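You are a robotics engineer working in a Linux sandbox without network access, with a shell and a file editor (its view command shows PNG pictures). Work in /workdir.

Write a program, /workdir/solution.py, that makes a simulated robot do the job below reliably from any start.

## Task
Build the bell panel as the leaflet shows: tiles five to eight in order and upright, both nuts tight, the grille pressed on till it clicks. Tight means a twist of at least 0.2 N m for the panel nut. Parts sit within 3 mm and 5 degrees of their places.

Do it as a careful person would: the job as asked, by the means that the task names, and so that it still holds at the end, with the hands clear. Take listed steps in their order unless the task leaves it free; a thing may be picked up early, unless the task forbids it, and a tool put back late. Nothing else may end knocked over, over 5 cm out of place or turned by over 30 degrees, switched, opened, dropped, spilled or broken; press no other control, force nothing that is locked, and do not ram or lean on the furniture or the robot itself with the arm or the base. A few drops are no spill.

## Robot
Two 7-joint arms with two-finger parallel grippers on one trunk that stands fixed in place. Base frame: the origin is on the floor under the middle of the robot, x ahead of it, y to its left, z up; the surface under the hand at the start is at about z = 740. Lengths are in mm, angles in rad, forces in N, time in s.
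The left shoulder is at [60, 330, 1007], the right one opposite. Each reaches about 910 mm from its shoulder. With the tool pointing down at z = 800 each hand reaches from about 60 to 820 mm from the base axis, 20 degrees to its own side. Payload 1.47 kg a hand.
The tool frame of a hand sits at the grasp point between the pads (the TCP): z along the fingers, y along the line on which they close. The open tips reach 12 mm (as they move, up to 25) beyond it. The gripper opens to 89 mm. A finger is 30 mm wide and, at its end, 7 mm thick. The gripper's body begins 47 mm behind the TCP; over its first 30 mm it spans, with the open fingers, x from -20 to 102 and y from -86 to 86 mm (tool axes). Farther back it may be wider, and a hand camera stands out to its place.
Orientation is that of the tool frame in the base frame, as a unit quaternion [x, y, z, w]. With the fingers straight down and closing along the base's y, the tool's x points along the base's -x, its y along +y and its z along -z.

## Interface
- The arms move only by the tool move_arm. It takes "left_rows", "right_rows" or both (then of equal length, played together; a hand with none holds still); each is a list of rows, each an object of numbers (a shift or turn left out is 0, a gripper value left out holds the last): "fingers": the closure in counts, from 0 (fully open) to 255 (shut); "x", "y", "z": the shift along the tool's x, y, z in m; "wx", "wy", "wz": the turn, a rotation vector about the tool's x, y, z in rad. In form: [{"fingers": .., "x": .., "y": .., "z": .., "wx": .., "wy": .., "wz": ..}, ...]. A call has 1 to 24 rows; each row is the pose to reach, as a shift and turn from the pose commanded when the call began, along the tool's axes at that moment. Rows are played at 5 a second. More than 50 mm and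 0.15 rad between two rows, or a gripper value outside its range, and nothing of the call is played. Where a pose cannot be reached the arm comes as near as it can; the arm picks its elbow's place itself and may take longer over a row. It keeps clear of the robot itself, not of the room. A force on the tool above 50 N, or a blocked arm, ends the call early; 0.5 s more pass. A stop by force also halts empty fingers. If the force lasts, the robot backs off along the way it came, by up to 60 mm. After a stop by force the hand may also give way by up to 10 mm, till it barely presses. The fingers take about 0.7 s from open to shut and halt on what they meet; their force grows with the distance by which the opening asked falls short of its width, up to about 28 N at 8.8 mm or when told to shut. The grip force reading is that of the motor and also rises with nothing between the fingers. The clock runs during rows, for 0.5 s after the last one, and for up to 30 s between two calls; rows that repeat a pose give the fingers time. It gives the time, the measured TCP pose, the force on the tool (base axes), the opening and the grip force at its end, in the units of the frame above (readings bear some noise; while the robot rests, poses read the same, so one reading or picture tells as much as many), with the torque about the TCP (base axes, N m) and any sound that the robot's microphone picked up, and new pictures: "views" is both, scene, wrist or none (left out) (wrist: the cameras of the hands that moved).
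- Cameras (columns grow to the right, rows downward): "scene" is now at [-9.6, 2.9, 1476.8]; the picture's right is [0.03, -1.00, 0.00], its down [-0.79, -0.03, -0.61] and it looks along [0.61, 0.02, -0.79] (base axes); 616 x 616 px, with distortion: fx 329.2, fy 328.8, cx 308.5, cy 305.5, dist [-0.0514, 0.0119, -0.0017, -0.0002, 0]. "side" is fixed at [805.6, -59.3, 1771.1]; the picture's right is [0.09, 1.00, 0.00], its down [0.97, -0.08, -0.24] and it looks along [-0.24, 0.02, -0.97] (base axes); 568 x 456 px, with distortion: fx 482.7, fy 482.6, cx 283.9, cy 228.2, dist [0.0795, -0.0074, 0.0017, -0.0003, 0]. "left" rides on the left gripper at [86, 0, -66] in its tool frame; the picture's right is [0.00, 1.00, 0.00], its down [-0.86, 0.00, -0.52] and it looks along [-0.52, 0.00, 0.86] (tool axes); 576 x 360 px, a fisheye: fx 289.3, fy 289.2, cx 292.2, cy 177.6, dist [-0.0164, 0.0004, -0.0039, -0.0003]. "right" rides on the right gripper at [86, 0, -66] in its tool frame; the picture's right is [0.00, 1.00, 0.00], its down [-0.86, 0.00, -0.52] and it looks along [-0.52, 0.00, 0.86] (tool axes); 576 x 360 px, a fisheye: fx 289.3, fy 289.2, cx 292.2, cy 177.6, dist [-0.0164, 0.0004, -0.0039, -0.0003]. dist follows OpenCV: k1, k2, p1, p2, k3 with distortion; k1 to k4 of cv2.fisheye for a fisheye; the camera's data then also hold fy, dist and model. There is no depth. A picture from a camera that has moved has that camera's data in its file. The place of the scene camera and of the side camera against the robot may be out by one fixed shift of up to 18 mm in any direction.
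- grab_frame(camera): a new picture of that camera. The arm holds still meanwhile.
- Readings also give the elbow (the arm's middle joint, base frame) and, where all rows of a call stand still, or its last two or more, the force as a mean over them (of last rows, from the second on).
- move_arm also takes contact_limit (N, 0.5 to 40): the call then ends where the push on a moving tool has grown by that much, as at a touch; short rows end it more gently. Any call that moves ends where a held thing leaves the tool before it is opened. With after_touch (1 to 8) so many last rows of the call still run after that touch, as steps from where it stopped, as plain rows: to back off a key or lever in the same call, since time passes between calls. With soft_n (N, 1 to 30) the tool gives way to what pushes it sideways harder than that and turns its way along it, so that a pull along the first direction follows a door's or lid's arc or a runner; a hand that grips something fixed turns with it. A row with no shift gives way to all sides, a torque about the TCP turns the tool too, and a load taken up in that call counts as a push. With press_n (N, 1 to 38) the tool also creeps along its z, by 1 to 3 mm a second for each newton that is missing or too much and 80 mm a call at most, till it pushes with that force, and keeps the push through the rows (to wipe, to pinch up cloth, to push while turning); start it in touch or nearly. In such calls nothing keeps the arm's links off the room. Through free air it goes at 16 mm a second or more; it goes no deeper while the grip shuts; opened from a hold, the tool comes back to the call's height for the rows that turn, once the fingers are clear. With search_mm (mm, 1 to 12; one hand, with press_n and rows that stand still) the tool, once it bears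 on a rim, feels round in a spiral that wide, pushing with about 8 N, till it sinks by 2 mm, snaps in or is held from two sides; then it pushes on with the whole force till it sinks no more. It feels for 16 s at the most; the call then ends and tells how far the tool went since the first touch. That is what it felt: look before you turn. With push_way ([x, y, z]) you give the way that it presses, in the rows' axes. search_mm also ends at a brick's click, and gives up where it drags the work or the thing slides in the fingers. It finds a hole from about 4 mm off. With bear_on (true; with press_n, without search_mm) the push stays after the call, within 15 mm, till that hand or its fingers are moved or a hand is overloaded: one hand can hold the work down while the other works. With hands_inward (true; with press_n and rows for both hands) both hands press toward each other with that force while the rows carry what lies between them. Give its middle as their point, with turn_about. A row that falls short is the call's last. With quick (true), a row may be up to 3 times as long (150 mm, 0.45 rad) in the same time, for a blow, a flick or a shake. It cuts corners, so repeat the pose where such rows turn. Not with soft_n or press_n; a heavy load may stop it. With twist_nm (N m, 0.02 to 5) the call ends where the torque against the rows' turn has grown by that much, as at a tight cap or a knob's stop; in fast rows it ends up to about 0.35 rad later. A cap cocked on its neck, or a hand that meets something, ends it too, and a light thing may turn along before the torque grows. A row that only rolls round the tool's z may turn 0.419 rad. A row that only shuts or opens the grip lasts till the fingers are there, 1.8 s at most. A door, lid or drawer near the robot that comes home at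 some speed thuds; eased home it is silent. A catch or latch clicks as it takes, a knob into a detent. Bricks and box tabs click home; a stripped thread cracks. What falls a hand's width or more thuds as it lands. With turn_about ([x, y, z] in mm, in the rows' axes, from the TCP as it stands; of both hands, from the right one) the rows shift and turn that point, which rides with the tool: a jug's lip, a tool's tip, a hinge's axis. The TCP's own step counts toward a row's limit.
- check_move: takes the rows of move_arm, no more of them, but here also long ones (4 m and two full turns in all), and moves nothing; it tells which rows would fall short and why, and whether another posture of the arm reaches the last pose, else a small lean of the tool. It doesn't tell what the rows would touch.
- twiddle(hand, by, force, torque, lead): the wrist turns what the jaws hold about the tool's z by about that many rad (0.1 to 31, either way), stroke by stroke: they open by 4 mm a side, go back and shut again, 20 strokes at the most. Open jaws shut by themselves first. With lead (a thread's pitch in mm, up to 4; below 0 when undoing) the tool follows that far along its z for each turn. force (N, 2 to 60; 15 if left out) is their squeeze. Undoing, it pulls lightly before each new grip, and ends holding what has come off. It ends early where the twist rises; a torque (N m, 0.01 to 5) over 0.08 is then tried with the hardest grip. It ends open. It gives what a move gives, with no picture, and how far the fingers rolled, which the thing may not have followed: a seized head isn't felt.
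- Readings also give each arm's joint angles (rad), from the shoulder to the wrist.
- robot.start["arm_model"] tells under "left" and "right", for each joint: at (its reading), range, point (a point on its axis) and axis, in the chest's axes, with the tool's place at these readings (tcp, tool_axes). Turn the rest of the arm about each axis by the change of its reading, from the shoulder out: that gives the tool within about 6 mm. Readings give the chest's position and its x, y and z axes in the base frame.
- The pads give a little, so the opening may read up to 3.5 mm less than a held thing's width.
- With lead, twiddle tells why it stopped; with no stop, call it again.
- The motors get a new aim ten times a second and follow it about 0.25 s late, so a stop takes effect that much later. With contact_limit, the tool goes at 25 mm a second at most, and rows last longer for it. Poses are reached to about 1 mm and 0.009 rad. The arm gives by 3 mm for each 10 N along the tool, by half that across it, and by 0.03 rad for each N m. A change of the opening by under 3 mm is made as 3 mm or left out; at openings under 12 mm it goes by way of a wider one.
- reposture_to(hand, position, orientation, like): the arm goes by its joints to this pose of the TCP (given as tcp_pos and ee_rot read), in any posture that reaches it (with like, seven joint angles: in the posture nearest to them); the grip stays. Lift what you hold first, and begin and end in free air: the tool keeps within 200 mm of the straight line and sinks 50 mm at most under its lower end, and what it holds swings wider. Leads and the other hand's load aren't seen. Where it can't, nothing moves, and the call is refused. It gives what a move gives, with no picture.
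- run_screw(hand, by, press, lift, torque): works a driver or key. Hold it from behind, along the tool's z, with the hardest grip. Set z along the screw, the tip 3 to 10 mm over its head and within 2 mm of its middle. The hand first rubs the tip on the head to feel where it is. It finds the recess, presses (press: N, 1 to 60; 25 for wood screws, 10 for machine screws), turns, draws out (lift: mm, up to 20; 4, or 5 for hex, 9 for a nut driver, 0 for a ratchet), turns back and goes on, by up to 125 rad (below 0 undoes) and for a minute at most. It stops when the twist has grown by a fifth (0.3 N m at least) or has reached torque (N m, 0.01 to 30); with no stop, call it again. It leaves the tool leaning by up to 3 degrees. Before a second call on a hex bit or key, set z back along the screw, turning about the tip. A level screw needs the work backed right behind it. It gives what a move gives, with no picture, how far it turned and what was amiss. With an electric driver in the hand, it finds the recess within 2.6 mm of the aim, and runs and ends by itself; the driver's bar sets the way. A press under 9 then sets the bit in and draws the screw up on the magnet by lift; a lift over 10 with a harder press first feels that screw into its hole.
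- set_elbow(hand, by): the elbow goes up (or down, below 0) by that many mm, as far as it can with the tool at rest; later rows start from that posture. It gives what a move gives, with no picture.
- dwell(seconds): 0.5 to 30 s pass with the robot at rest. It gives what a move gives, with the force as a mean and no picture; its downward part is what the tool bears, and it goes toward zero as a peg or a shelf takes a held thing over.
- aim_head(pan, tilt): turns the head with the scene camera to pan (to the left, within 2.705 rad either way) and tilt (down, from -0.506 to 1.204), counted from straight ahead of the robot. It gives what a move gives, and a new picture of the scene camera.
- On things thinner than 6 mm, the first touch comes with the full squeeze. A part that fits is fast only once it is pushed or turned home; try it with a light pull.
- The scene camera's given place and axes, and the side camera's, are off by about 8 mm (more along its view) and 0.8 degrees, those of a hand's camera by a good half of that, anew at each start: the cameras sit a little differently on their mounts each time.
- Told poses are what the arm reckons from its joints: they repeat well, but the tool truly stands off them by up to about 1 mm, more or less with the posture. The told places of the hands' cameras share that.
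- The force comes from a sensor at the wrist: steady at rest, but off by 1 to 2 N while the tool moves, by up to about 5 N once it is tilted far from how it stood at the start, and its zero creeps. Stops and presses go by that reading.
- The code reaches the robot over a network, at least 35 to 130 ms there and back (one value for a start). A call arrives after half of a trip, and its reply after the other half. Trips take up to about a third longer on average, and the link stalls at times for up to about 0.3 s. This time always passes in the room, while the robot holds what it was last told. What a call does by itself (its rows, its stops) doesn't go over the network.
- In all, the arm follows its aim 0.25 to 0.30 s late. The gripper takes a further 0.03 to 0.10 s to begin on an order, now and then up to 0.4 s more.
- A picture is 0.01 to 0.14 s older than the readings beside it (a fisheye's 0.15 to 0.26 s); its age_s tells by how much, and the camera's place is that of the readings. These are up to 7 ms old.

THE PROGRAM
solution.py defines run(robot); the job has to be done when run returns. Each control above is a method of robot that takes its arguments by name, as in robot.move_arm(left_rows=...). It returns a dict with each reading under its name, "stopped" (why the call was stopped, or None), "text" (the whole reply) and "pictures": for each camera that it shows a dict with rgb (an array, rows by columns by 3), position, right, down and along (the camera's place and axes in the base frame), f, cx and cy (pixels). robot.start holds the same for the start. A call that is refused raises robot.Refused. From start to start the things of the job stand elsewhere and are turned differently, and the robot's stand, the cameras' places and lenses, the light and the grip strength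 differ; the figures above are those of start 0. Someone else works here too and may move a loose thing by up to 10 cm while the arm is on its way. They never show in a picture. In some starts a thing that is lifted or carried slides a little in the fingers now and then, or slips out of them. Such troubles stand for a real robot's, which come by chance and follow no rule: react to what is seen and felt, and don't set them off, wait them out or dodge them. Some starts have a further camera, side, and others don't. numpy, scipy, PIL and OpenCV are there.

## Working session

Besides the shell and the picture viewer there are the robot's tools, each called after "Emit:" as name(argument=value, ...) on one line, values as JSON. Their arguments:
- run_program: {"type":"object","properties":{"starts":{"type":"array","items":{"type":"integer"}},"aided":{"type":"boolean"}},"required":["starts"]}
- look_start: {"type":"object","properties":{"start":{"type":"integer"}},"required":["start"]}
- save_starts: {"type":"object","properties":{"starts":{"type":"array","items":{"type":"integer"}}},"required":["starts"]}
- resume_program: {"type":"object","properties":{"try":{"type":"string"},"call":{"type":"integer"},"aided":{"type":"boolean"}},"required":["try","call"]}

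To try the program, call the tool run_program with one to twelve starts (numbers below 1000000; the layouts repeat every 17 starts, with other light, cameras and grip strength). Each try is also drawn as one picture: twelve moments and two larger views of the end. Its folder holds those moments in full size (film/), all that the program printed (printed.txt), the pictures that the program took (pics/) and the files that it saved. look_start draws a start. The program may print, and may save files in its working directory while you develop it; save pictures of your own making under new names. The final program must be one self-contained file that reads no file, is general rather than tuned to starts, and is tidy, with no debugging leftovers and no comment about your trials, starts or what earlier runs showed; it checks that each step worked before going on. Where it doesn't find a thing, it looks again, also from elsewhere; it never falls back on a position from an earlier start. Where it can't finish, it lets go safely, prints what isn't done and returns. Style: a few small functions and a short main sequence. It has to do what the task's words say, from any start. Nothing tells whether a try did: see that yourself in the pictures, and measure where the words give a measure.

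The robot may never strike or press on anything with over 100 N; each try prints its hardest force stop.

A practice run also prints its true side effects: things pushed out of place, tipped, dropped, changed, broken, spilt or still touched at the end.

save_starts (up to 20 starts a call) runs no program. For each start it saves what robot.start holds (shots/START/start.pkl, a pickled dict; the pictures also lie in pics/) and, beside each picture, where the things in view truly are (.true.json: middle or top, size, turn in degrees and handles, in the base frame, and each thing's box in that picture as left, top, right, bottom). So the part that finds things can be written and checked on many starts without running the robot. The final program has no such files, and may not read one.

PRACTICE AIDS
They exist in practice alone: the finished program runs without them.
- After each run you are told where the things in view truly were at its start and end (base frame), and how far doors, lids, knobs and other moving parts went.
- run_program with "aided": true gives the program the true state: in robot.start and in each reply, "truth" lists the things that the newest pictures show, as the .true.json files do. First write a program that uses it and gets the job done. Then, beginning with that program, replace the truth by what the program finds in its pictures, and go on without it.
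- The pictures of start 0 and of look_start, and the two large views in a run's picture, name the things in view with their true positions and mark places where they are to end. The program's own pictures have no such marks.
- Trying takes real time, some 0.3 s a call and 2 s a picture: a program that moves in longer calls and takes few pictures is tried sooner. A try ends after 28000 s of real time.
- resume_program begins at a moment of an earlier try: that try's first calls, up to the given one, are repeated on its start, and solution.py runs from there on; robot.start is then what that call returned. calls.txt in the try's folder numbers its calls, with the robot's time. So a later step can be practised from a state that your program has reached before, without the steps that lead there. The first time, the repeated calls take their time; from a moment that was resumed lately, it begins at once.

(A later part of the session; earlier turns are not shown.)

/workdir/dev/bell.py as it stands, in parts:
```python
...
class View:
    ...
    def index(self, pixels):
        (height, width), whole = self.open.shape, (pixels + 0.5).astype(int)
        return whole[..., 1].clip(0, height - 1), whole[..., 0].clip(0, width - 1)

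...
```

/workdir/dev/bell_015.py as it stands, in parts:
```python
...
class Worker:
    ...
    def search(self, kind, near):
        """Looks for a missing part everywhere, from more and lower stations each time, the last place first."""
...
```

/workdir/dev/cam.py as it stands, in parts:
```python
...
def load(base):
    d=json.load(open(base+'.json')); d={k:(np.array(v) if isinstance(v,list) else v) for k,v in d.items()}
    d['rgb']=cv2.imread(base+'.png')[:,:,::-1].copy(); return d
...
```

Emit:
run_program(starts=[2013,2014,2015,2016,2017,2018])

```text
start 2013: the program ran to its end; ended at 1359 s after 506 calls; force stops 0; side effects: none; picture: runs/033_start2013/film.png
truly, at the start (base frame, mm): door speaker middle [507.0, -282.0, 763.0], turned 102.0 degrees; panel lamp middle [590.0, -368.0, 752.0], turned -14.0 degrees; flat five tile middle [538.0, 211.0, 763.0], turned 80.0 degrees; bell button middle [556.0, 326.0, 765.0], turned 58.0 degrees; flat six tile middle [393.0, 193.0, 763.0], turned 3.0 degrees; bell button middle [491.0, 243.0, 765.0], turned -34.0 degrees; flat seven tile middle [653.0, 385.0, 750.0], turned -10.0 degrees; bell button middle [443.0, 344.0, 765.0], turned -172.0 degrees; flat eight tile middle [471.0, 190.0, 763.0], turned 173.0 degrees; bell button middle [534.0, 167.0, 765.0], turned 142.0 degrees; bell face plate middle [435.0, 0.0, 768.0], turned -90.0 degrees; panel nut middle [561.0, -236.0, 758.0], turned 4.0 degrees; panel nut middle [487.0, -183.0, 758.0], turned 117.0 degrees; speaker grille middle [438.0, -355.0, 756.0], turned 95.0 degrees; brown work board middle [530.0, 0.0, 750.0], turned -90.0 degrees; bell panel case middle [585.0, 0.0, 774.0], turned -90.0 degrees
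truly, at the end (base frame, mm): door speaker middle [578.0, 0.0, 775.0], turned 102.0 degrees; panel lamp middle [621.0, 0.0, 775.0], turned -90.0 degrees; flat five tile middle [605.0, 89.0, 775.0], turned -90.0 degrees; bell button middle [562.0, -52.0, 777.0], turned 63.0 degrees; flat six tile middle [605.0, 52.0, 775.0], turned -89.0 degrees; bell button middle [562.0, 52.0, 777.0], turned -34.0 degrees; flat seven tile middle [605.0, -53.0, 775.0], turned -90.0 degrees; bell button middle [562.0, -90.0, 777.0], turned -171.0 degrees; flat eight tile middle [605.0, -90.0, 775.0], turned -90.0 degrees; bell button middle [563.0, 90.0, 777.0], turned 141.0 degrees; bell face plate middle [584.0, 0.0, 784.0], turned -90.0 degrees; panel nut middle [584.0, -122.0, 786.0], turned -13.0 degrees; panel nut middle [585.0, 122.0, 786.0], turned 106.0 degrees; speaker grille middle [578.0, 0.0, 790.0], turned 92.0 degrees; letter box door of flat 8 middle [392.0, -596.0, 1007.0], turned to 0.0 degrees (shut 0.0, open 88.0); letter box lock of flat 8 middle [292.0, -610.0, 990.0], turned to 0.0 degrees (shut 0.0, open 90.0)
truly, parts that move: letter box lock of flat 8 turns from 0 (shut) to 90 (open) degrees: 0 at the start, 0 to 0 on the way, 0 at the end; letter box door of flat 8 turns from 0 (shut) to 88 (open) degrees: 0 at the start, 0 to 0 on the way, 0 at the end; letter box lock of flat 7 turns from 0 (shut) to 90 (open) degrees: 0 at the start, 0 to 0 on the way, 0 at the end; letter box door of flat 7 turns from 0 (shut) to 88 (open) degrees: 0 at the start, 0 to 0 on the way, 0 at the end; letter flap of flat 8 turns from 0 (shut) to 80 (open) degrees: -0 at the start, -0 to -0 on the way, -0 at the end
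The bell panel is built.

start 2014: the program ran to its end; ended at 1516 s after 585 calls; force stops 0; side effects: none; picture: runs/033_start2014/film.png
truly, at the start (base frame, mm): door speaker middle [427.0, -187.0, 763.0], turned -163.0 degrees; panel lamp middle [620.0, -324.0, 746.0], turned 140.0 degrees; flat five tile middle [677.0, 431.0, 753.0], turned -85.0 degrees; bell button middle [583.0, 347.0, 765.0], turned -122.0 degrees; flat six tile middle [651.0, 321.0, 763.0], turned -40.0 degrees; bell button middle [708.0, -26.0, 765.0], turned 176.0 degrees; flat seven tile middle [764.0, 54.0, 753.0], turned -68.0 degrees; bell button middle [717.0, 301.0, 765.0], turned 41.0 degrees; flat eight tile middle [611.0, 267.0, 763.0], turned 28.0 degrees; bell button middle [532.0, 306.0, 765.0], turned -119.0 degrees; bell face plate middle [485.0, 50.0, 768.0], turned -90.0 degrees; panel nut middle [551.0, -128.0, 758.0], turned 117.0 degrees; panel nut middle [614.0, -183.0, 758.0], turned -75.0 degrees; speaker grille middle [750.0, -158.0, 755.0], turned 110.0 degrees; brown work board middle [580.0, 50.0, 750.0], turned -90.0 degrees; bell panel case middle [635.0, 50.0, 774.0], turned -90.0 degrees
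truly, at the end (base frame, mm): door speaker middle [628.0, 51.0, 775.0], turned -169.0 degrees; panel lamp middle [669.0, 50.0, 775.0], turned -90.0 degrees; flat five tile middle [654.0, 140.0, 775.0], turned -89.0 degrees; bell button middle [612.0, -40.0, 777.0], turned -121.0 degrees; flat six tile middle [654.0, 102.0, 775.0], turned -90.0 degrees; bell button middle [612.0, 103.0, 777.0], turned -151.0 degrees; flat seven tile middle [654.0, -1.0, 775.0], turned -90.0 degrees; bell button middle [612.0, -2.0, 777.0], turned 38.0 degrees; flat eight tile middle [654.0, -39.0, 775.0], turned -89.0 degrees; bell button middle [611.0, 140.0, 777.0], turned -114.0 degrees; bell face plate middle [633.0, 51.0, 784.0], turned -90.0 degrees; panel nut middle [633.0, 172.0, 786.0], turned 103.0 degrees; panel nut middle [634.0, -72.0, 786.0], turned -81.0 degrees; speaker grille middle [627.0, 51.0, 790.0], turned 138.0 degrees; letter box lock of flat 8 middle [342.0, -560.0, 990.0], turned to 0.0 degrees (shut 0.0, open 90.0); letter box door of flat 8 middle [442.0, -546.0, 1007.0], turned to 0.0 degrees (shut 0.0, open 88.0)
truly, parts that move: letter box door of flat 8 turns from 0 (shut) to 88 (open) degrees: 0 at the start, 0 to 0 on the way, 0 at the end; letter flap of flat 8 turns from 0 (shut) to 80 (open) degrees: -0 at the start, -0 to -0 on the way, -0 at the end; letter box lock of flat 7 turns from 0 (shut) to 90 (open) degrees: 0 at the start, 0 to 0 on the way, 0 at the end; letter box door of flat 7 turns from 0 (shut) to 88 (open) degrees: 0 at the start, 0 to 0 on the way, 0 at the end; letter box lock of flat 8 turns from 0 (shut) to 90 (open) degrees: 0 at the start, 0 to 0 on the way, 0 at the end
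The bell panel is built.

start 2015: the program ran to its end; ended at 1334 s after 527 calls; force stops 0; side effects: none; picture: runs/033_start2015/film.png
truly, at the start (base frame, mm): door speaker middle [602.0, -31.0, 763.0], turned 61.0 degrees; panel lamp middle [476.0, -166.0, 763.0], turned 85.0 degrees; flat five tile middle [502.0, 354.0, 763.0], turned 7.0 degrees; bell button middle [461.0, 470.0, 765.0], turned 95.0 degrees; flat six tile middle [325.0, 439.0, 763.0], turned 2.0 degrees; bell button middle [524.0, 530.0, 750.0], turned 178.0 degrees; flat seven tile middle [400.0, 341.0, 763.0], turned -76.0 degrees; bell button middle [577.0, 487.0, 765.0], turned 30.0 degrees; flat eight tile middle [631.0, 82.0, 763.0], turned 5.0 degrees; bell button middle [553.0, 313.0, 765.0], turned -174.0 degrees; bell face plate middle [385.0, 150.0, 768.0], turned -90.0 degrees; panel nut middle [498.0, -31.0, 758.0], turned 86.0 degrees; panel nut middle [627.0, 27.0, 758.0], turned 88.0 degrees; speaker grille middle [335.0, -193.0, 755.0], turned 157.0 degrees; bell panel case middle [535.0, 150.0, 774.0], turned -90.0 degrees; brown work board middle [480.0, 150.0, 750.0], turned -90.0 degrees
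truly, at the end (base frame, mm): door speaker middle [529.0, 150.0, 775.0], turned 68.0 degrees; panel lamp middle [571.0, 151.0, 775.0], turned 90.0 degrees; flat five tile middle [554.0, 240.0, 775.0], turned -90.0 degrees; bell button middle [512.0, 201.0, 777.0], turned 92.0 degrees; flat six tile middle [554.0, 202.0, 775.0], turned -90.0 degrees; bell button middle [513.0, 60.0, 777.0], turned 130.0 degrees; flat seven tile middle [555.0, 98.0, 775.0], turned -90.0 degrees; bell button middle [512.0, 98.0, 777.0], turned 24.0 degrees; flat eight tile middle [555.0, 60.0, 775.0], turned -90.0 degrees; bell button middle [512.0, 240.0, 777.0], turned -169.0 degrees; bell face plate middle [535.0, 150.0, 784.0], turned -90.0 degrees; panel nut middle [535.0, 28.0, 786.0], turned 67.0 degrees; panel nut middle [534.0, 272.0, 786.0], turned 77.0 degrees; speaker grille middle [529.0, 150.0, 790.0], turned 152.0 degrees; letter box door of flat 8 middle [342.0, -446.0, 1007.0], turned to 0.0 degrees (shut 0.0, open 88.0); letter flap of flat 8 middle [342.0, -446.0, 1040.0], turned to -0.0 degrees (shut 0.0, open 80.0)
truly, parts that move: letter box door of flat 8 turns from 0 (shut) to 88 (open) degrees: 0 at the start, 0 to 0 on the way, 0 at the end; letter flap of flat 8 turns from 0 (shut) to 80 (open) degrees: -0 at the start, -0 to -0 on the way, -0 at the end; letter box lock of flat 7 turns from 0 (shut) to 90 (open) degrees: 0 at the start, 0 to 0 on the way, 0 at the end; letter box lock of flat 8 turns from 0 (shut) to 90 (open) degrees: 0 at the start, 0 to 0 on the way, 0 at the end
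The bell panel is built.

start 2016: the program ran to its end; ended at 1365 s after 517 calls; force stops 0; side effects: none; picture: runs/033_start2016/film.png
truly, at the start (base frame, mm): door speaker middle [577.0, -67.0, 763.0], turned 54.0 degrees; panel lamp middle [440.0, -295.0, 763.0], turned -4.0 degrees; flat five tile middle [605.0, 429.0, 753.0], turned -110.0 degrees; bell button middle [440.0, 437.0, 749.0], turned 42.0 degrees; flat six tile middle [493.0, 351.0, 763.0], turned -107.0 degrees; bell button middle [574.0, 271.0, 765.0], turned 5.0 degrees; flat seven tile middle [378.0, 272.0, 763.0], turned 105.0 degrees; bell button middle [453.0, 264.0, 765.0], turned -133.0 degrees; flat eight tile middle [587.0, 359.0, 763.0], turned -1.0 degrees; bell button middle [321.0, 215.0, 765.0], turned 178.0 degrees; bell face plate middle [335.0, 50.0, 768.0], turned -90.0 degrees; panel nut middle [292.0, -262.0, 758.0], turned -161.0 degrees; panel nut middle [368.0, -198.0, 758.0], turned 95.0 degrees; speaker grille middle [268.0, -174.0, 758.0], turned 1.0 degrees; bell panel case middle [485.0, 50.0, 774.0], turned -90.0 degrees; brown work board middle [430.0, 50.0, 750.0], turned -90.0 degrees
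truly, at the end (base frame, mm): door speaker middle [479.0, 50.0, 775.0], turned 57.0 degrees; panel lamp middle [521.0, 50.0, 775.0], turned -90.0 degrees; flat five tile middle [505.0, 139.0, 775.0], turned -90.0 degrees; bell button middle [463.0, -40.0, 777.0], turned 72.0 degrees; flat six tile middle [505.0, 101.0, 775.0], turned -91.0 degrees; bell button middle [463.0, -2.0, 777.0], turned 12.0 degrees; flat seven tile middle [505.0, -3.0, 775.0], turned -90.0 degrees; bell button middle [463.0, 140.0, 777.0], turned -134.0 degrees; flat eight tile middle [505.0, -41.0, 775.0], turned -90.0 degrees; bell button middle [464.0, 102.0, 777.0], turned -173.0 degrees; bell face plate middle [485.0, 50.0, 784.0], turned -90.0 degrees; panel nut middle [485.0, -72.0, 786.0], turned -177.0 degrees; panel nut middle [485.0, 172.0, 786.0], turned 78.0 degrees; speaker grille middle [479.0, 50.0, 790.0], turned 5.0 degrees; letter box door of flat 8 middle [292.0, -546.0, 1007.0], turned to 0.0 degrees (shut 0.0, open 88.0); letter flap of flat 8 middle [292.0, -546.0, 1040.0], turned to -0.0 degrees (shut 0.0, open 80.0)
truly, parts that move: letter box door of flat 7 turns from 0 (shut) to 88 (open) degrees: 0 at the start, 0 to 0 on the way, 0 at the end; letter flap of flat 7 turns from 0 (shut) to 80 (open) degrees: -0 at the start, -0 to -0 on the way, -0 at the end; letter box door of flat 8 turns from 0 (shut) to 88 (open) degrees: 0 at the start, 0 to 0 on the way, 0 at the end; letter flap of flat 8 turns from 0 (shut) to 80 (open) degrees: -0 at the start, -0 to -0 on the way, -0 at the end; letter box lock of flat 8 turns from 0 (shut) to 90 (open) degrees: 0 at the start, 0 to 0 on the way, 0 at the end
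The bell panel is built.

start 2017: the program ran to its end; ended at 1487 s after 544 calls; force stops 0; side effects: none; picture: runs/033_start2017/film.png
truly, at the start (base frame, mm): door speaker middle [686.0, -233.0, 763.0], turned 40.0 degrees; panel lamp middle [553.0, -320.0, 746.0], turned 49.0 degrees; flat five tile middle [596.0, 229.0, 763.0], turned 105.0 degrees; bell button middle [495.0, 366.0, 765.0], turned -15.0 degrees; flat six tile middle [679.0, 191.0, 763.0], turned -93.0 degrees; bell button middle [687.0, 64.0, 765.0], turned 148.0 degrees; flat seven tile middle [380.0, 362.0, 763.0], turned -156.0 degrees; bell button middle [675.0, 348.0, 765.0], turned 30.0 degrees; flat eight tile middle [442.0, 265.0, 763.0], turned 43.0 degrees; bell button middle [595.0, 295.0, 765.0], turned 98.0 degrees; bell face plate middle [435.0, 50.0, 768.0], turned -90.0 degrees; panel nut middle [680.0, -24.0, 758.0], turned -74.0 degrees; panel nut middle [422.0, -165.0, 758.0], turned -1.0 degrees; speaker grille middle [361.0, -246.0, 755.0], turned 101.0 degrees; brown work board middle [530.0, 50.0, 750.0], turned -90.0 degrees; bell panel case middle [585.0, 50.0, 774.0], turned -90.0 degrees
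truly, at the end (base frame, mm): door speaker middle [578.0, 49.0, 775.0], turned 40.0 degrees; panel lamp middle [621.0, 49.0, 775.0], turned -90.0 degrees; flat five tile middle [605.0, 139.0, 775.0], turned -90.0 degrees; bell button middle [562.0, -41.0, 777.0], turned -19.0 degrees; flat six tile middle [605.0, 101.0, 775.0], turned -90.0 degrees; bell button middle [563.0, 139.0, 777.0], turned 152.0 degrees; flat seven tile middle [604.0, -2.0, 775.0], turned -90.0 degrees; bell button middle [562.0, -2.0, 777.0], turned 36.0 degrees; flat eight tile middle [603.0, -41.0, 775.0], turned -90.0 degrees; bell button middle [563.0, 101.0, 777.0], turned 91.0 degrees; bell face plate middle [584.0, 50.0, 784.0], turned -90.0 degrees; panel nut middle [585.0, 172.0, 786.0], turned -89.0 degrees; panel nut middle [584.0, -72.0, 786.0], turned -22.0 degrees; speaker grille middle [578.0, 50.0, 790.0], turned 99.0 degrees; letter box door of flat 8 middle [392.0, -546.0, 1007.0], turned to 0.0 degrees (shut 0.0, open 88.0); letter box door of flat 6 middle [392.0, -546.0, 1132.0], turned to 0.0 degrees (shut 0.0, open 88.0)
truly, parts that move: letter box lock of flat 7 turns from 0 (shut) to 90 (open) degrees: 0 at the start, 0 to 0 on the way, 0 at the end; letter box door of flat 7 turns from 0 (shut) to 88 (open) degrees: 0 at the start, 0 to 0 on the way, 0 at the end; letter box door of flat 8 turns from 0 (shut) to 88 (open) degrees: 0 at the start, 0 to 0 on the way, 0 at the end; letter flap of flat 7 turns from 0 (shut) to 80 (open) degrees: -0 at the start, -0 to -0 on the way, -0 at the end; letter box door of flat 6 turns from 0 (shut) to 88 (open) degrees: 0 at the start, 0 to 0 on the way, 0 at the end
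The bell panel is built.

start 2018: the program ran to its end; ended at 1476 s after 553 calls; force stops 0; side effects: none; picture: runs/033_start2018/film.png
truly, at the start (base frame, mm): door speaker middle [577.0, -277.0, 763.0], turned 81.0 degrees; panel lamp middle [445.0, -279.0, 763.0], turned -49.0 degrees; flat five tile middle [358.0, 289.0, 763.0], turned -70.0 degrees; bell button middle [417.0, 322.0, 765.0], turned -132.0 degrees; flat six tile middle [573.0, 361.0, 763.0], turned 85.0 degrees; bell button middle [230.0, 378.0, 749.0], turned -42.0 degrees; flat seven tile middle [272.0, 301.0, 763.0], turned 140.0 degrees; bell button middle [543.0, 319.0, 765.0], turned -107.0 degrees; flat eight tile middle [572.0, 27.0, 763.0], turned -156.0 degrees; bell button middle [552.0, 239.0, 765.0], turned -137.0 degrees; bell face plate middle [335.0, 50.0, 768.0], turned -90.0 degrees; panel nut middle [303.0, -193.0, 758.0], turned 96.0 degrees; panel nut middle [483.0, -132.0, 758.0], turned 175.0 degrees; speaker grille middle [333.0, -264.0, 758.0], turned 156.0 degrees; bell panel case middle [485.0, 50.0, 774.0], turned -90.0 degrees; brown work board middle [430.0, 50.0, 750.0], turned -90.0 degrees
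truly, at the end (base frame, mm): door speaker middle [477.0, 50.0, 775.0], turned 79.0 degrees; panel lamp middle [519.0, 50.0, 775.0], turned -89.0 degrees; flat five tile middle [503.0, 140.0, 775.0], turned -90.0 degrees; bell button middle [462.0, 102.0, 777.0], turned -126.0 degrees; flat six tile middle [504.0, 102.0, 775.0], turned -90.0 degrees; bell button middle [461.0, -40.0, 777.0], turned -121.0 degrees; flat seven tile middle [503.0, -2.0, 775.0], turned -90.0 degrees; bell button middle [461.0, -2.0, 777.0], turned -110.0 degrees; flat eight tile middle [503.0, -40.0, 775.0], turned -90.0 degrees; bell button middle [461.0, 140.0, 777.0], turned -135.0 degrees; bell face plate middle [483.0, 50.0, 784.0], turned -90.0 degrees; panel nut middle [483.0, -72.0, 786.0], turned 77.0 degrees; panel nut middle [483.0, 172.0, 786.0], turned 168.0 degrees; speaker grille middle [477.0, 50.0, 790.0], turned 155.0 degrees; letter box door of flat 8 middle [292.0, -546.0, 1007.0], turned to 0.0 degrees (shut 0.0, open 88.0); letter flap of flat 8 middle [292.0, -546.0, 1040.0], turned to -0.0 degrees (shut 0.0, open 80.0)
truly, parts that move: letter box door of flat 7 turns from 0 (shut) to 88 (open) degrees: 0 at the start, 0 to 0 on the way, 0 at the end; letter box door of flat 8 turns from 0 (shut) to 88 (open) degrees: 0 at the start, 0 to 0 on the way, 0 at the end; letter flap of flat 8 turns from 0 (shut) to 80 (open) degrees: -0 at the start, -0 to -0 on the way, -0 at the end
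The bell panel is built.
```

Emit:
run_program(starts=[2019,2020,2021,2022,2025,2027])

```text
start 2019: the program ran to its end; ended at 1494 s after 594 calls; force stops 0; side effects: none; picture: runs/034_start2019/film.png
truly, at the start (base frame, mm): door speaker middle [559.0, -85.0, 763.0], turned 31.0 degrees; panel lamp middle [497.0, -189.0, 763.0], turned 2.0 degrees; flat five tile middle [346.0, 427.0, 763.0], turned -170.0 degrees; bell button middle [421.0, 435.0, 765.0], turned 63.0 degrees; flat six tile middle [459.0, 336.0, 763.0], turned -92.0 degrees; bell button middle [578.0, 221.0, 765.0], turned -85.0 degrees; flat seven tile middle [583.0, 446.0, 763.0], turned -127.0 degrees; bell button middle [484.0, 374.0, 765.0], turned -66.0 degrees; flat eight tile middle [242.0, 306.0, 753.0], turned 22.0 degrees; bell button middle [299.0, 487.0, 750.0], turned 0.0 degrees; bell face plate middle [335.0, 100.0, 768.0], turned -90.0 degrees; panel nut middle [367.0, -154.0, 758.0], turned -70.0 degrees; panel nut middle [308.0, -194.0, 758.0], turned 136.0 degrees; speaker grille middle [584.0, -239.0, 755.0], turned 115.0 degrees; bell panel case middle [485.0, 100.0, 774.0], turned -90.0 degrees; brown work board middle [430.0, 100.0, 750.0], turned -90.0 degrees
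truly, at the end (base frame, mm): door speaker middle [479.0, 100.0, 775.0], turned 27.0 degrees; panel lamp middle [521.0, 100.0, 775.0], turned 90.0 degrees; flat five tile middle [504.0, 190.0, 775.0], turned -90.0 degrees; bell button middle [463.0, 48.0, 777.0], turned 59.0 degrees; flat six tile middle [505.0, 152.0, 775.0], turned -91.0 degrees; bell button middle [462.0, 190.0, 777.0], turned -78.0 degrees; flat seven tile middle [505.0, 48.0, 775.0], turned -90.0 degrees; bell button middle [463.0, 152.0, 777.0], turned -59.0 degrees; flat eight tile middle [505.0, 10.0, 775.0], turned -90.0 degrees; bell button middle [463.0, 10.0, 777.0], turned -55.0 degrees; bell face plate middle [484.0, 101.0, 784.0], turned -90.0 degrees; panel nut middle [485.0, 222.0, 786.0], turned -88.0 degrees; panel nut middle [485.0, -22.0, 786.0], turned 122.0 degrees; speaker grille middle [478.0, 101.0, 790.0], turned 106.0 degrees; letter box door of flat 8 middle [292.0, -496.0, 1007.0], turned to 0.0 degrees (shut 0.0, open 88.0); letter flap of flat 8 middle [292.0, -496.0, 1040.0], turned to -0.0 degrees (shut 0.0, open 80.0)
truly, parts that move: letter box door of flat 8 turns from 0 (shut) to 88 (open) degrees: 0 at the start, 0 to 0 on the way, 0 at the end; letter flap of flat 8 turns from 0 (shut) to 80 (open) degrees: -0 at the start, -0 to -0 on the way, -0 at the end; letter box lock of flat 7 turns from 0 (shut) to 90 (open) degrees: 0 at the start, 0 to 0 on the way, 0 at the end; letter box door of flat 7 turns from 0 (shut) to 88 (open) degrees: 0 at the start, 0 to 0 on the way, 0 at the end; letter flap of flat 7 turns from 0 (shut) to 80 (open) degrees: -0 at the start, -0 to -0 on the way, -0 at the end
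The bell panel is built.

start 2020: the program ran to its end; ended at 1387 s after 543 calls; force stops 0; side effects: none; picture: runs/034_start2020/film.png
truly, at the start (base frame, mm): door speaker middle [415.0, -248.0, 763.0], turned 114.0 degrees; panel lamp middle [515.0, -385.0, 763.0], turned -147.0 degrees; flat five tile middle [375.0, 224.0, 763.0], turned -44.0 degrees; bell button middle [475.0, 342.0, 749.0], turned -179.0 degrees; flat six tile middle [371.0, 119.0, 763.0], turned -95.0 degrees; bell button middle [325.0, 172.0, 765.0], turned -41.0 degrees; flat seven tile middle [675.0, 92.0, 750.0], turned 83.0 degrees; bell button middle [519.0, 294.0, 765.0], turned 49.0 degrees; flat eight tile middle [454.0, 125.0, 763.0], turned -161.0 degrees; bell button middle [605.0, 295.0, 765.0], turned -8.0 degrees; bell face plate middle [385.0, -50.0, 768.0], turned -90.0 degrees; panel nut middle [357.0, -399.0, 758.0], turned 134.0 degrees; panel nut middle [424.0, -322.0, 758.0], turned -166.0 degrees; speaker grille middle [523.0, -265.0, 758.0], turned -15.0 degrees; bell panel case middle [535.0, -50.0, 774.0], turned -90.0 degrees; brown work board middle [480.0, -50.0, 750.0], turned -90.0 degrees
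truly, at the end (base frame, mm): door speaker middle [529.0, -50.0, 775.0], turned 108.0 degrees; panel lamp middle [571.0, -50.0, 775.0], turned -90.0 degrees; flat five tile middle [555.0, 39.0, 775.0], turned -90.0 degrees; bell button middle [513.0, 2.0, 777.0], turned -57.0 degrees; flat six tile middle [555.0, 1.0, 775.0], turned -90.0 degrees; bell button middle [513.0, 40.0, 777.0], turned -47.0 degrees; flat seven tile middle [555.0, -102.0, 775.0], turned -90.0 degrees; bell button middle [513.0, -102.0, 777.0], turned 40.0 degrees; flat eight tile middle [555.0, -141.0, 775.0], turned -90.0 degrees; bell button middle [513.0, -140.0, 777.0], turned -13.0 degrees; bell face plate middle [535.0, -50.0, 784.0], turned -90.0 degrees; panel nut middle [535.0, -172.0, 786.0], turned 122.0 degrees; panel nut middle [535.0, 72.0, 786.0], turned -177.0 degrees; speaker grille middle [529.0, -50.0, 790.0], turned -17.0 degrees; letter box door of flat 8 middle [342.0, -646.0, 1007.0], turned to 0.0 degrees (shut 0.0, open 88.0); letter box door of flat 7 middle [612.0, -646.0, 1007.0], turned to 0.0 degrees (shut 0.0, open 88.0)
truly, parts that move: letter box door of flat 8 turns from 0 (shut) to 88 (open) degrees: 0 at the start, 0 to 0 on the way, 0 at the end; letter box lock of flat 7 turns from 0 (shut) to 90 (open) degrees: 0 at the start, 0 to 0 on the way, 0 at the end; letter flap of flat 8 turns from 0 (shut) to 80 (open) degrees: -0 at the start, -0 to -0 on the way, -0 at the end; letter box lock of flat 8 turns from 0 (shut) to 90 (open) degrees: 0 at the start, 0 to 0 on the way, 0 at the end; letter box door of flat 7 turns from 0 (shut) to 88 (open) degrees: 0 at the start, 0 to 0 on the way, 0 at the end
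The bell panel is built.

start 2021: the program ran to its end; ended at 1390 s after 519 calls; force stops 0; side effects: none; picture: runs/034_start2021/film.png
truly, at the start (base frame, mm): door speaker middle [736.0, 131.0, 763.0], turned -119.0 degrees; panel lamp middle [628.0, -221.0, 763.0], turned 144.0 degrees; flat five tile middle [479.0, 397.0, 763.0], turned 132.0 degrees; bell button middle [603.0, 397.0, 765.0], turned -81.0 degrees; flat six tile middle [715.0, 275.0, 763.0], turned -121.0 degrees; bell button middle [556.0, 274.0, 765.0], turned -18.0 degrees; flat seven tile middle [695.0, 349.0, 763.0], turned 159.0 degrees; bell button middle [468.0, 329.0, 765.0], turned 12.0 degrees; flat eight tile middle [470.0, 277.0, 763.0], turned 28.0 degrees; bell button middle [410.0, 370.0, 753.0], turned -6.0 degrees; bell face plate middle [485.0, 100.0, 768.0], turned -90.0 degrees; panel nut middle [440.0, -221.0, 758.0], turned -94.0 degrees; panel nut middle [505.0, -144.0, 758.0], turned -144.0 degrees; speaker grille middle [744.0, -20.0, 757.0], turned -101.0 degrees; brown work board middle [580.0, 100.0, 750.0], turned -90.0 degrees; bell panel case middle [635.0, 100.0, 774.0], turned -90.0 degrees
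truly, at the end (base frame, mm): door speaker middle [629.0, 100.0, 775.0], turned -114.0 degrees; panel lamp middle [671.0, 100.0, 775.0], turned 90.0 degrees; flat five tile middle [655.0, 190.0, 775.0], turned -90.0 degrees; bell button middle [612.0, 48.0, 777.0], turned -78.0 degrees; flat six tile middle [655.0, 151.0, 775.0], turned -90.0 degrees; bell button middle [613.0, 190.0, 777.0], turned -16.0 degrees; flat seven tile middle [655.0, 47.0, 775.0], turned -90.0 degrees; bell button middle [613.0, 152.0, 777.0], turned 14.0 degrees; flat eight tile middle [655.0, 10.0, 775.0], turned -90.0 degrees; bell button middle [612.0, 10.0, 777.0], turned -4.0 degrees; bell face plate middle [634.0, 100.0, 784.0], turned -90.0 degrees; panel nut middle [634.0, -22.0, 786.0], turned -104.0 degrees; panel nut middle [635.0, 222.0, 786.0], turned -150.0 degrees; speaker grille middle [628.0, 100.0, 790.0], turned -105.0 degrees; letter box door of flat 8 middle [442.0, -496.0, 1007.0], turned to 0.0 degrees (shut 0.0, open 88.0); letter flap of flat 8 middle [442.0, -496.0, 1040.0], turned to -0.0 degrees (shut 0.0, open 80.0)
truly, parts that move: letter box door of flat 8 turns from 0 (shut) to 88 (open) degrees: 0 at the start, 0 to 0 on the way, 0 at the end; letter flap of flat 8 turns from 0 (shut) to 80 (open) degrees: -0 at the start, -0 to -0 on the way, -0 at the end; letter box lock of flat 8 turns from 0 (shut) to 90 (open) degrees: 0 at the start, 0 to 0 on the way, 0 at the end; letter box lock of flat 7 turns from 0 (shut) to 90 (open) degrees: 0 at the start, 0 to 0 on the way, 0 at the end
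The bell panel is built.

start 2022: the program ran to its end; ended at 1404 s after 546 calls; force stops 0; side effects: none; picture: runs/034_start2022/film.png
truly, at the start (base frame, mm): door speaker middle [499.0, -290.0, 763.0], turned 177.0 degrees; panel lamp middle [654.0, -254.0, 763.0], turned 163.0 degrees; flat five tile middle [621.0, 331.0, 763.0], turned -113.0 degrees; bell button middle [604.0, 270.0, 765.0], turned -165.0 degrees; flat six tile middle [498.0, 303.0, 763.0], turned -67.0 degrees; bell button middle [410.0, 336.0, 753.0], turned 106.0 degrees; flat seven tile middle [453.0, 238.0, 763.0], turned 104.0 degrees; bell button middle [448.0, 174.0, 765.0], turned -13.0 degrees; flat eight tile middle [533.0, 170.0, 763.0], turned -55.0 degrees; bell button middle [708.0, 144.0, 765.0], turned -176.0 degrees; bell face plate middle [485.0, 0.0, 768.0], turned -90.0 degrees; panel nut middle [574.0, -198.0, 758.0], turned -25.0 degrees; panel nut middle [446.0, -221.0, 758.0], turned -26.0 degrees; speaker grille middle [743.0, -293.0, 757.0], turned -172.0 degrees; brown work board middle [580.0, 0.0, 750.0], turned -90.0 degrees; bell panel case middle [635.0, 0.0, 774.0], turned -90.0 degrees
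truly, at the end (base frame, mm): door speaker middle [629.0, 0.0, 775.0], turned 170.0 degrees; panel lamp middle [671.0, 0.0, 775.0], turned -90.0 degrees; flat five tile middle [655.0, 90.0, 775.0], turned -90.0 degrees; bell button middle [613.0, -52.0, 777.0], turned -159.0 degrees; flat six tile middle [655.0, 52.0, 775.0], turned -90.0 degrees; bell button middle [613.0, -90.0, 777.0], turned 110.0 degrees; flat seven tile middle [655.0, -52.0, 775.0], turned -90.0 degrees; bell button middle [613.0, 52.0, 777.0], turned -20.0 degrees; flat eight tile middle [655.0, -89.0, 775.0], turned -90.0 degrees; bell button middle [613.0, 90.0, 777.0], turned -178.0 degrees; bell face plate middle [635.0, 0.0, 784.0], turned -90.0 degrees; panel nut middle [634.0, 122.0, 786.0], turned -31.0 degrees; panel nut middle [635.0, -122.0, 786.0], turned -43.0 degrees; speaker grille middle [629.0, 0.0, 790.0], turned -173.0 degrees; letter box lock of flat 8 middle [342.0, -610.0, 990.0], turned to 0.0 degrees (shut 0.0, open 90.0); letter box door of flat 8 middle [442.0, -596.0, 1007.0], turned to 0.0 degrees (shut 0.0, open 88.0)
truly, parts that move: letter box door of flat 8 turns from 0 (shut) to 88 (open) degrees: 0 at the start, 0 to 0 on the way, 0 at the end; letter flap of flat 8 turns from 0 (shut) to 80 (open) degrees: -0 at the start, -0 to -0 on the way, -0 at the end; letter box lock of flat 7 turns from 0 (shut) to 90 (open) degrees: 0 at the start, 0 to 0 on the way, 0 at the end; letter box door of flat 7 turns from 0 (shut) to 88 (open) degrees: 0 at the start, 0 to 0 on the way, 0 at the end; letter box lock of flat 8 turns from 0 (shut) to 90 (open) degrees: 0 at the start, 0 to 0 on the way, 0 at the end
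The bell panel is built.

start 2025: the program ran to its end; ended at 1543 s after 586 calls; force stops 0; side effects: none; picture: runs/034_start2025/film.png
truly, at the start (base frame, mm): door speaker middle [652.0, -132.0, 758.0], turned 79.0 degrees; panel lamp middle [576.0, -195.0, 763.0], turned -56.0 degrees; flat five tile middle [319.0, 526.0, 753.0], turned -124.0 degrees; bell button middle [490.0, 419.0, 765.0], turned 33.0 degrees; flat six tile middle [672.0, 491.0, 753.0], turned -20.0 degrees; bell button middle [606.0, 381.0, 765.0], turned -9.0 degrees; flat seven tile middle [582.0, 336.0, 763.0], turned 134.0 degrees; bell button middle [516.0, 462.0, 765.0], turned 51.0 degrees; flat eight tile middle [614.0, 242.0, 763.0], turned -85.0 degrees; bell button middle [343.0, 352.0, 765.0], turned 119.0 degrees; bell face plate middle [385.0, 150.0, 768.0], turned -90.0 degrees; panel nut middle [466.0, -135.0, 758.0], turned -80.0 degrees; panel nut middle [438.0, -197.0, 758.0], turned 95.0 degrees; speaker grille middle [324.0, -168.0, 758.0], turned -103.0 degrees; bell panel case middle [535.0, 150.0, 774.0], turned -90.0 degrees; brown work board middle [480.0, 150.0, 750.0], turned -90.0 degrees
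truly, at the end (base frame, mm): door speaker middle [525.0, 150.0, 775.0], turned 68.0 degrees; panel lamp middle [568.0, 151.0, 775.0], turned -89.0 degrees; flat five tile middle [550.0, 240.0, 775.0], turned -88.0 degrees; bell button middle [509.0, 202.0, 777.0], turned 35.0 degrees; flat six tile middle [551.0, 202.0, 775.0], turned -89.0 degrees; bell button middle [508.0, 239.0, 777.0], turned -8.0 degrees; flat seven tile middle [553.0, 99.0, 775.0], turned -89.0 degrees; bell button middle [511.0, 60.0, 777.0], turned 59.0 degrees; flat eight tile middle [553.0, 60.0, 775.0], turned -89.0 degrees; bell button middle [511.0, 98.0, 777.0], turned 118.0 degrees; bell face plate middle [531.0, 150.0, 784.0], turned -89.0 degrees; panel nut middle [529.0, 272.0, 786.0], turned -119.0 degrees; panel nut middle [533.0, 28.0, 786.0], turned 78.0 degrees; speaker grille middle [525.0, 150.0, 790.0], turned -102.0 degrees; letter box door of flat 8 middle [342.0, -446.0, 1007.0], turned to 0.0 degrees (shut 0.0, open 88.0); letter flap of flat 8 middle [342.0, -446.0, 1040.0], turned to -0.0 degrees (shut 0.0, open 80.0)
truly, parts that move: letter box door of flat 8 turns from 0 (shut) to 88 (open) degrees: 0 at the start, 0 to 0 on the way, 0 at the end; letter box lock of flat 7 turns from 0 (shut) to 90 (open) degrees: 0 at the start, 0 to 0 on the way, 0 at the end; letter box door of flat 7 turns from 0 (shut) to 88 (open) degrees: 0 at the start, 0 to 0 on the way, 0 at the end; letter box door of flat 5 turns from 0 (shut) to 88 (open) degrees: 0 at the start, 0 to 0 on the way, 0 at the end; letter flap of flat 8 turns from 0 (shut) to 80 (open) degrees: -0 at the start, -0 to -0 on the way, -0 at the end
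The bell panel is built.

start 2027: the program ran to its end; ended at 1537 s after 607 calls; force stops 0; side effects: none; picture: runs/034_start2027/film.png
truly, at the start (base frame, mm): door speaker middle [549.0, -276.0, 763.0], turned -143.0 degrees; panel lamp middle [461.0, -416.0, 746.0], turned -179.0 degrees; flat five tile middle [473.0, 122.0, 763.0], turned 140.0 degrees; bell button middle [391.0, 310.0, 753.0], turned 10.0 degrees; flat six tile middle [286.0, 154.0, 763.0], turned -8.0 degrees; bell button middle [511.0, 222.0, 765.0], turned 59.0 degrees; flat seven tile middle [245.0, 176.0, 750.0], turned -75.0 degrees; bell button middle [285.0, 287.0, 765.0], turned 0.0 degrees; flat eight tile middle [494.0, 324.0, 750.0], turned -164.0 degrees; bell button middle [572.0, 38.0, 765.0], turned 112.0 degrees; bell face plate middle [335.0, -50.0, 768.0], turned -90.0 degrees; panel nut middle [604.0, -119.0, 753.0], turned 91.0 degrees; panel nut middle [490.0, -226.0, 758.0], turned -122.0 degrees; speaker grille middle [323.0, -311.0, 758.0], turned 0.0 degrees; bell panel case middle [485.0, -50.0, 774.0], turned -90.0 degrees; brown work board middle [430.0, -50.0, 750.0], turned -90.0 degrees
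truly, at the end (base frame, mm): door speaker middle [479.0, -50.0, 775.0], turned -143.0 degrees; panel lamp middle [520.0, -50.0, 775.0], turned -91.0 degrees; flat five tile middle [505.0, 40.0, 775.0], turned -90.0 degrees; bell button middle [462.0, -102.0, 777.0], turned 13.0 degrees; flat six tile middle [505.0, 2.0, 775.0], turned -90.0 degrees; bell button middle [463.0, 2.0, 777.0], turned 62.0 degrees; flat seven tile middle [505.0, -102.0, 775.0], turned -90.0 degrees; bell button middle [462.0, -140.0, 777.0], turned 6.0 degrees; flat eight tile middle [505.0, -140.0, 775.0], turned -90.0 degrees; bell button middle [463.0, 40.0, 777.0], turned 112.0 degrees; bell face plate middle [484.0, -50.0, 784.0], turned -90.0 degrees; panel nut middle [485.0, 72.0, 786.0], turned -118.0 degrees; panel nut middle [484.0, -172.0, 786.0], turned -134.0 degrees; speaker grille middle [478.0, -50.0, 790.0], turned -2.0 degrees; letter box door of flat 8 middle [292.0, -646.0, 1007.0], turned to 0.0 degrees (shut 0.0, open 88.0); letter box lock of flat 7 middle [462.0, -660.0, 990.0], turned to 0.0 degrees (shut 0.0, open 90.0)
truly, parts that move: letter box door of flat 7 turns from 0 (shut) to 88 (open) degrees: 0 at the start, 0 to 0 on the way, 0 at the end; letter flap of flat 7 turns from 0 (shut) to 80 (open) degrees: -0 at the start, -0 to -0 on the way, -0 at the end; letter box door of flat 8 turns from 0 (shut) to 88 (open) degrees: 0 at the start, 0 to 0 on the way, 0 at the end; letter flap of flat 8 turns from 0 (shut) to 80 (open) degrees: -0 at the start, -0 to -0 on the way, -0 at the end; letter box lock of flat 8 turns from 0 (shut) to 90 (open) degrees: 0 at the start, 0 to 0 on the way, 0 at the end; letter box lock of flat 7 turns from 0 (shut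) to 90 (open) degrees: 0 at the start, 0 to 0 on the way, 0 at the end
The bell panel is built.
```

```bash
cd /workdir && cat > dev/last.py <<'E'
import sys,glob,json,cv2,numpy as np,re
ims=[]
for run in sys.argv[1:]:
    F=sorted(glob.glob(run+'/pics/*.json'),key=lambda f:int(re.search(r'/(\d+)_\w+\.json',f)[1]))
    J=[json.load(open(f)) for f in F]
    again=[f.split('/')[-1][:-5] for f,j in zip(F,J) if 'position' in j and abs(j['position'][2]-956)<3]
    print(run,len(F),'second looks at the case',again[::4])
    im=cv2.imread(F[-1][:-5]+'.png')[20:330,70:520].copy(); cv2.putText(im,run[-4:],(4,20),0,0.7,(255,255,255),2); ims.append(im)
while len(ims)%3: ims.append(0*ims[0])
cv2.imwrite('/tmp/last.png',np.vstack([np.hstack(ims[i:i+3]) for i in range(0,len(ims),3)]))
E
python3 dev/last.py runs/033* runs/034*; cat runs/034_start2025/calls.txt | awk '{$1=$2=$3=""; print}' | sort | uniq -c
```

```text
runs/033_start2013 128 second looks at the case []
runs/033_start2014 140 second looks at the case []
runs/033_start2015 136 second looks at the case []
runs/033_start2016 128 second looks at the case []
runs/033_start2017 136 second looks at the case []
runs/033_start2018 140 second looks at the case []
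runs/034_start2019 152 second looks at the case ['167_left']
runs/034_start2020 136 second looks at the case []
runs/034_start2021 128 second looks at the case []
runs/034_start2022 136 second looks at the case []
runs/034_start2025 149 second looks at the case ['540_left']
runs/034_start2027 148 second looks at the case []
    401    move_arm
    162    reposture_to
     23    twiddle
```

View /tmp/last.png

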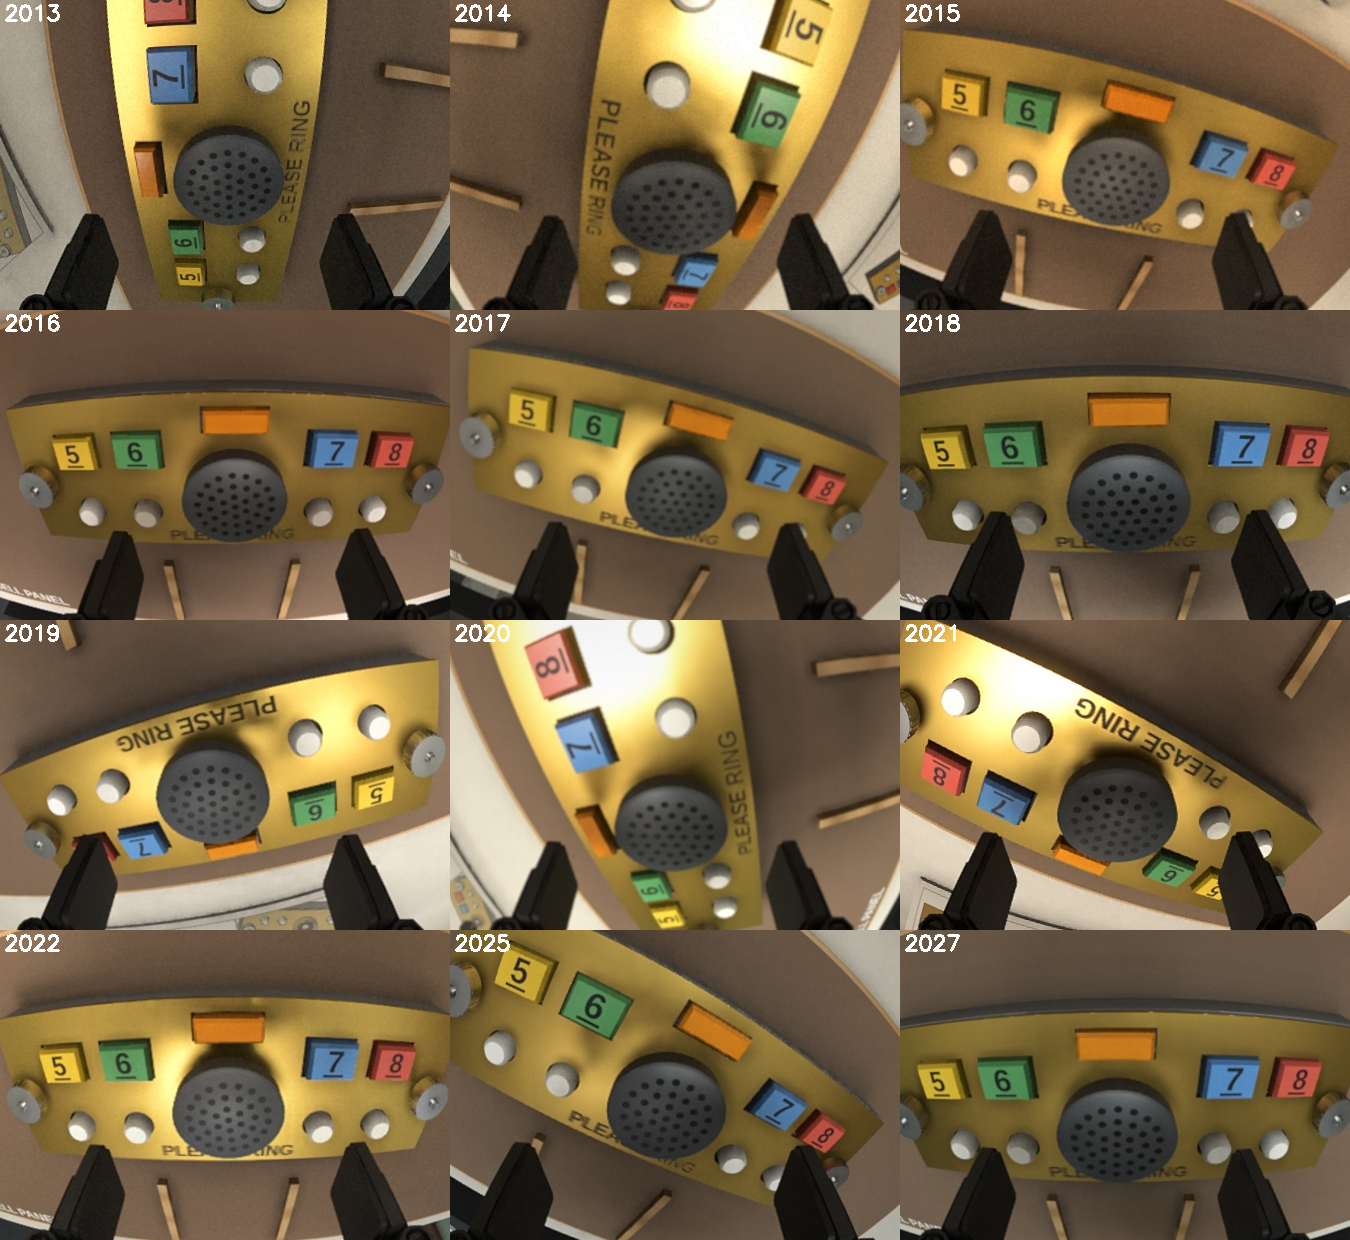

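```bash
cd /workdir && cat > dev/around.py <<'E'
import sys,glob,cv2,numpy as np,re
ims=[]
for run,n in (('034_start2019',167),('034_start2025',540)):
    num=lambda f:int(re.search(r'/(\d+)_\w+\.png',f)[1])
    F=sorted(glob.glob('runs/'+run+'/pics/*.png'),key=num); i=[num(f) for f in F].index(n)
    print(run,[num(f) for f in F[i-8:i+12]])
    for k in (-3,-2,-1,0,2,5):
        im=cv2.imread(F[i+k])[20:340,70:520].copy(); cv2.putText(im,run[-4:]+' '+F[i+k].split('/')[-1][:-4],(4,20),0,0.6,(255,255,255),2); ims.append(im)
cv2.imwrite('/tmp/around.png',np.vstack([np.hstack(ims[i:i+3]) for i in range(0,len(ims),3)]))
E
python3 dev/around.py
```

```text
034_start2019 [115, 124, 136, 140, 143, 145, 147, 156, 167, 170, 172, 174, 177, 180, 182, 184, 187, 190, 193, 195]
034_start2025 [483, 485, 495, 528, 531, 533, 535, 537, 540, 542, 544, 546, 549, 551, 554, 556, 565, 570, 572, 574]
```

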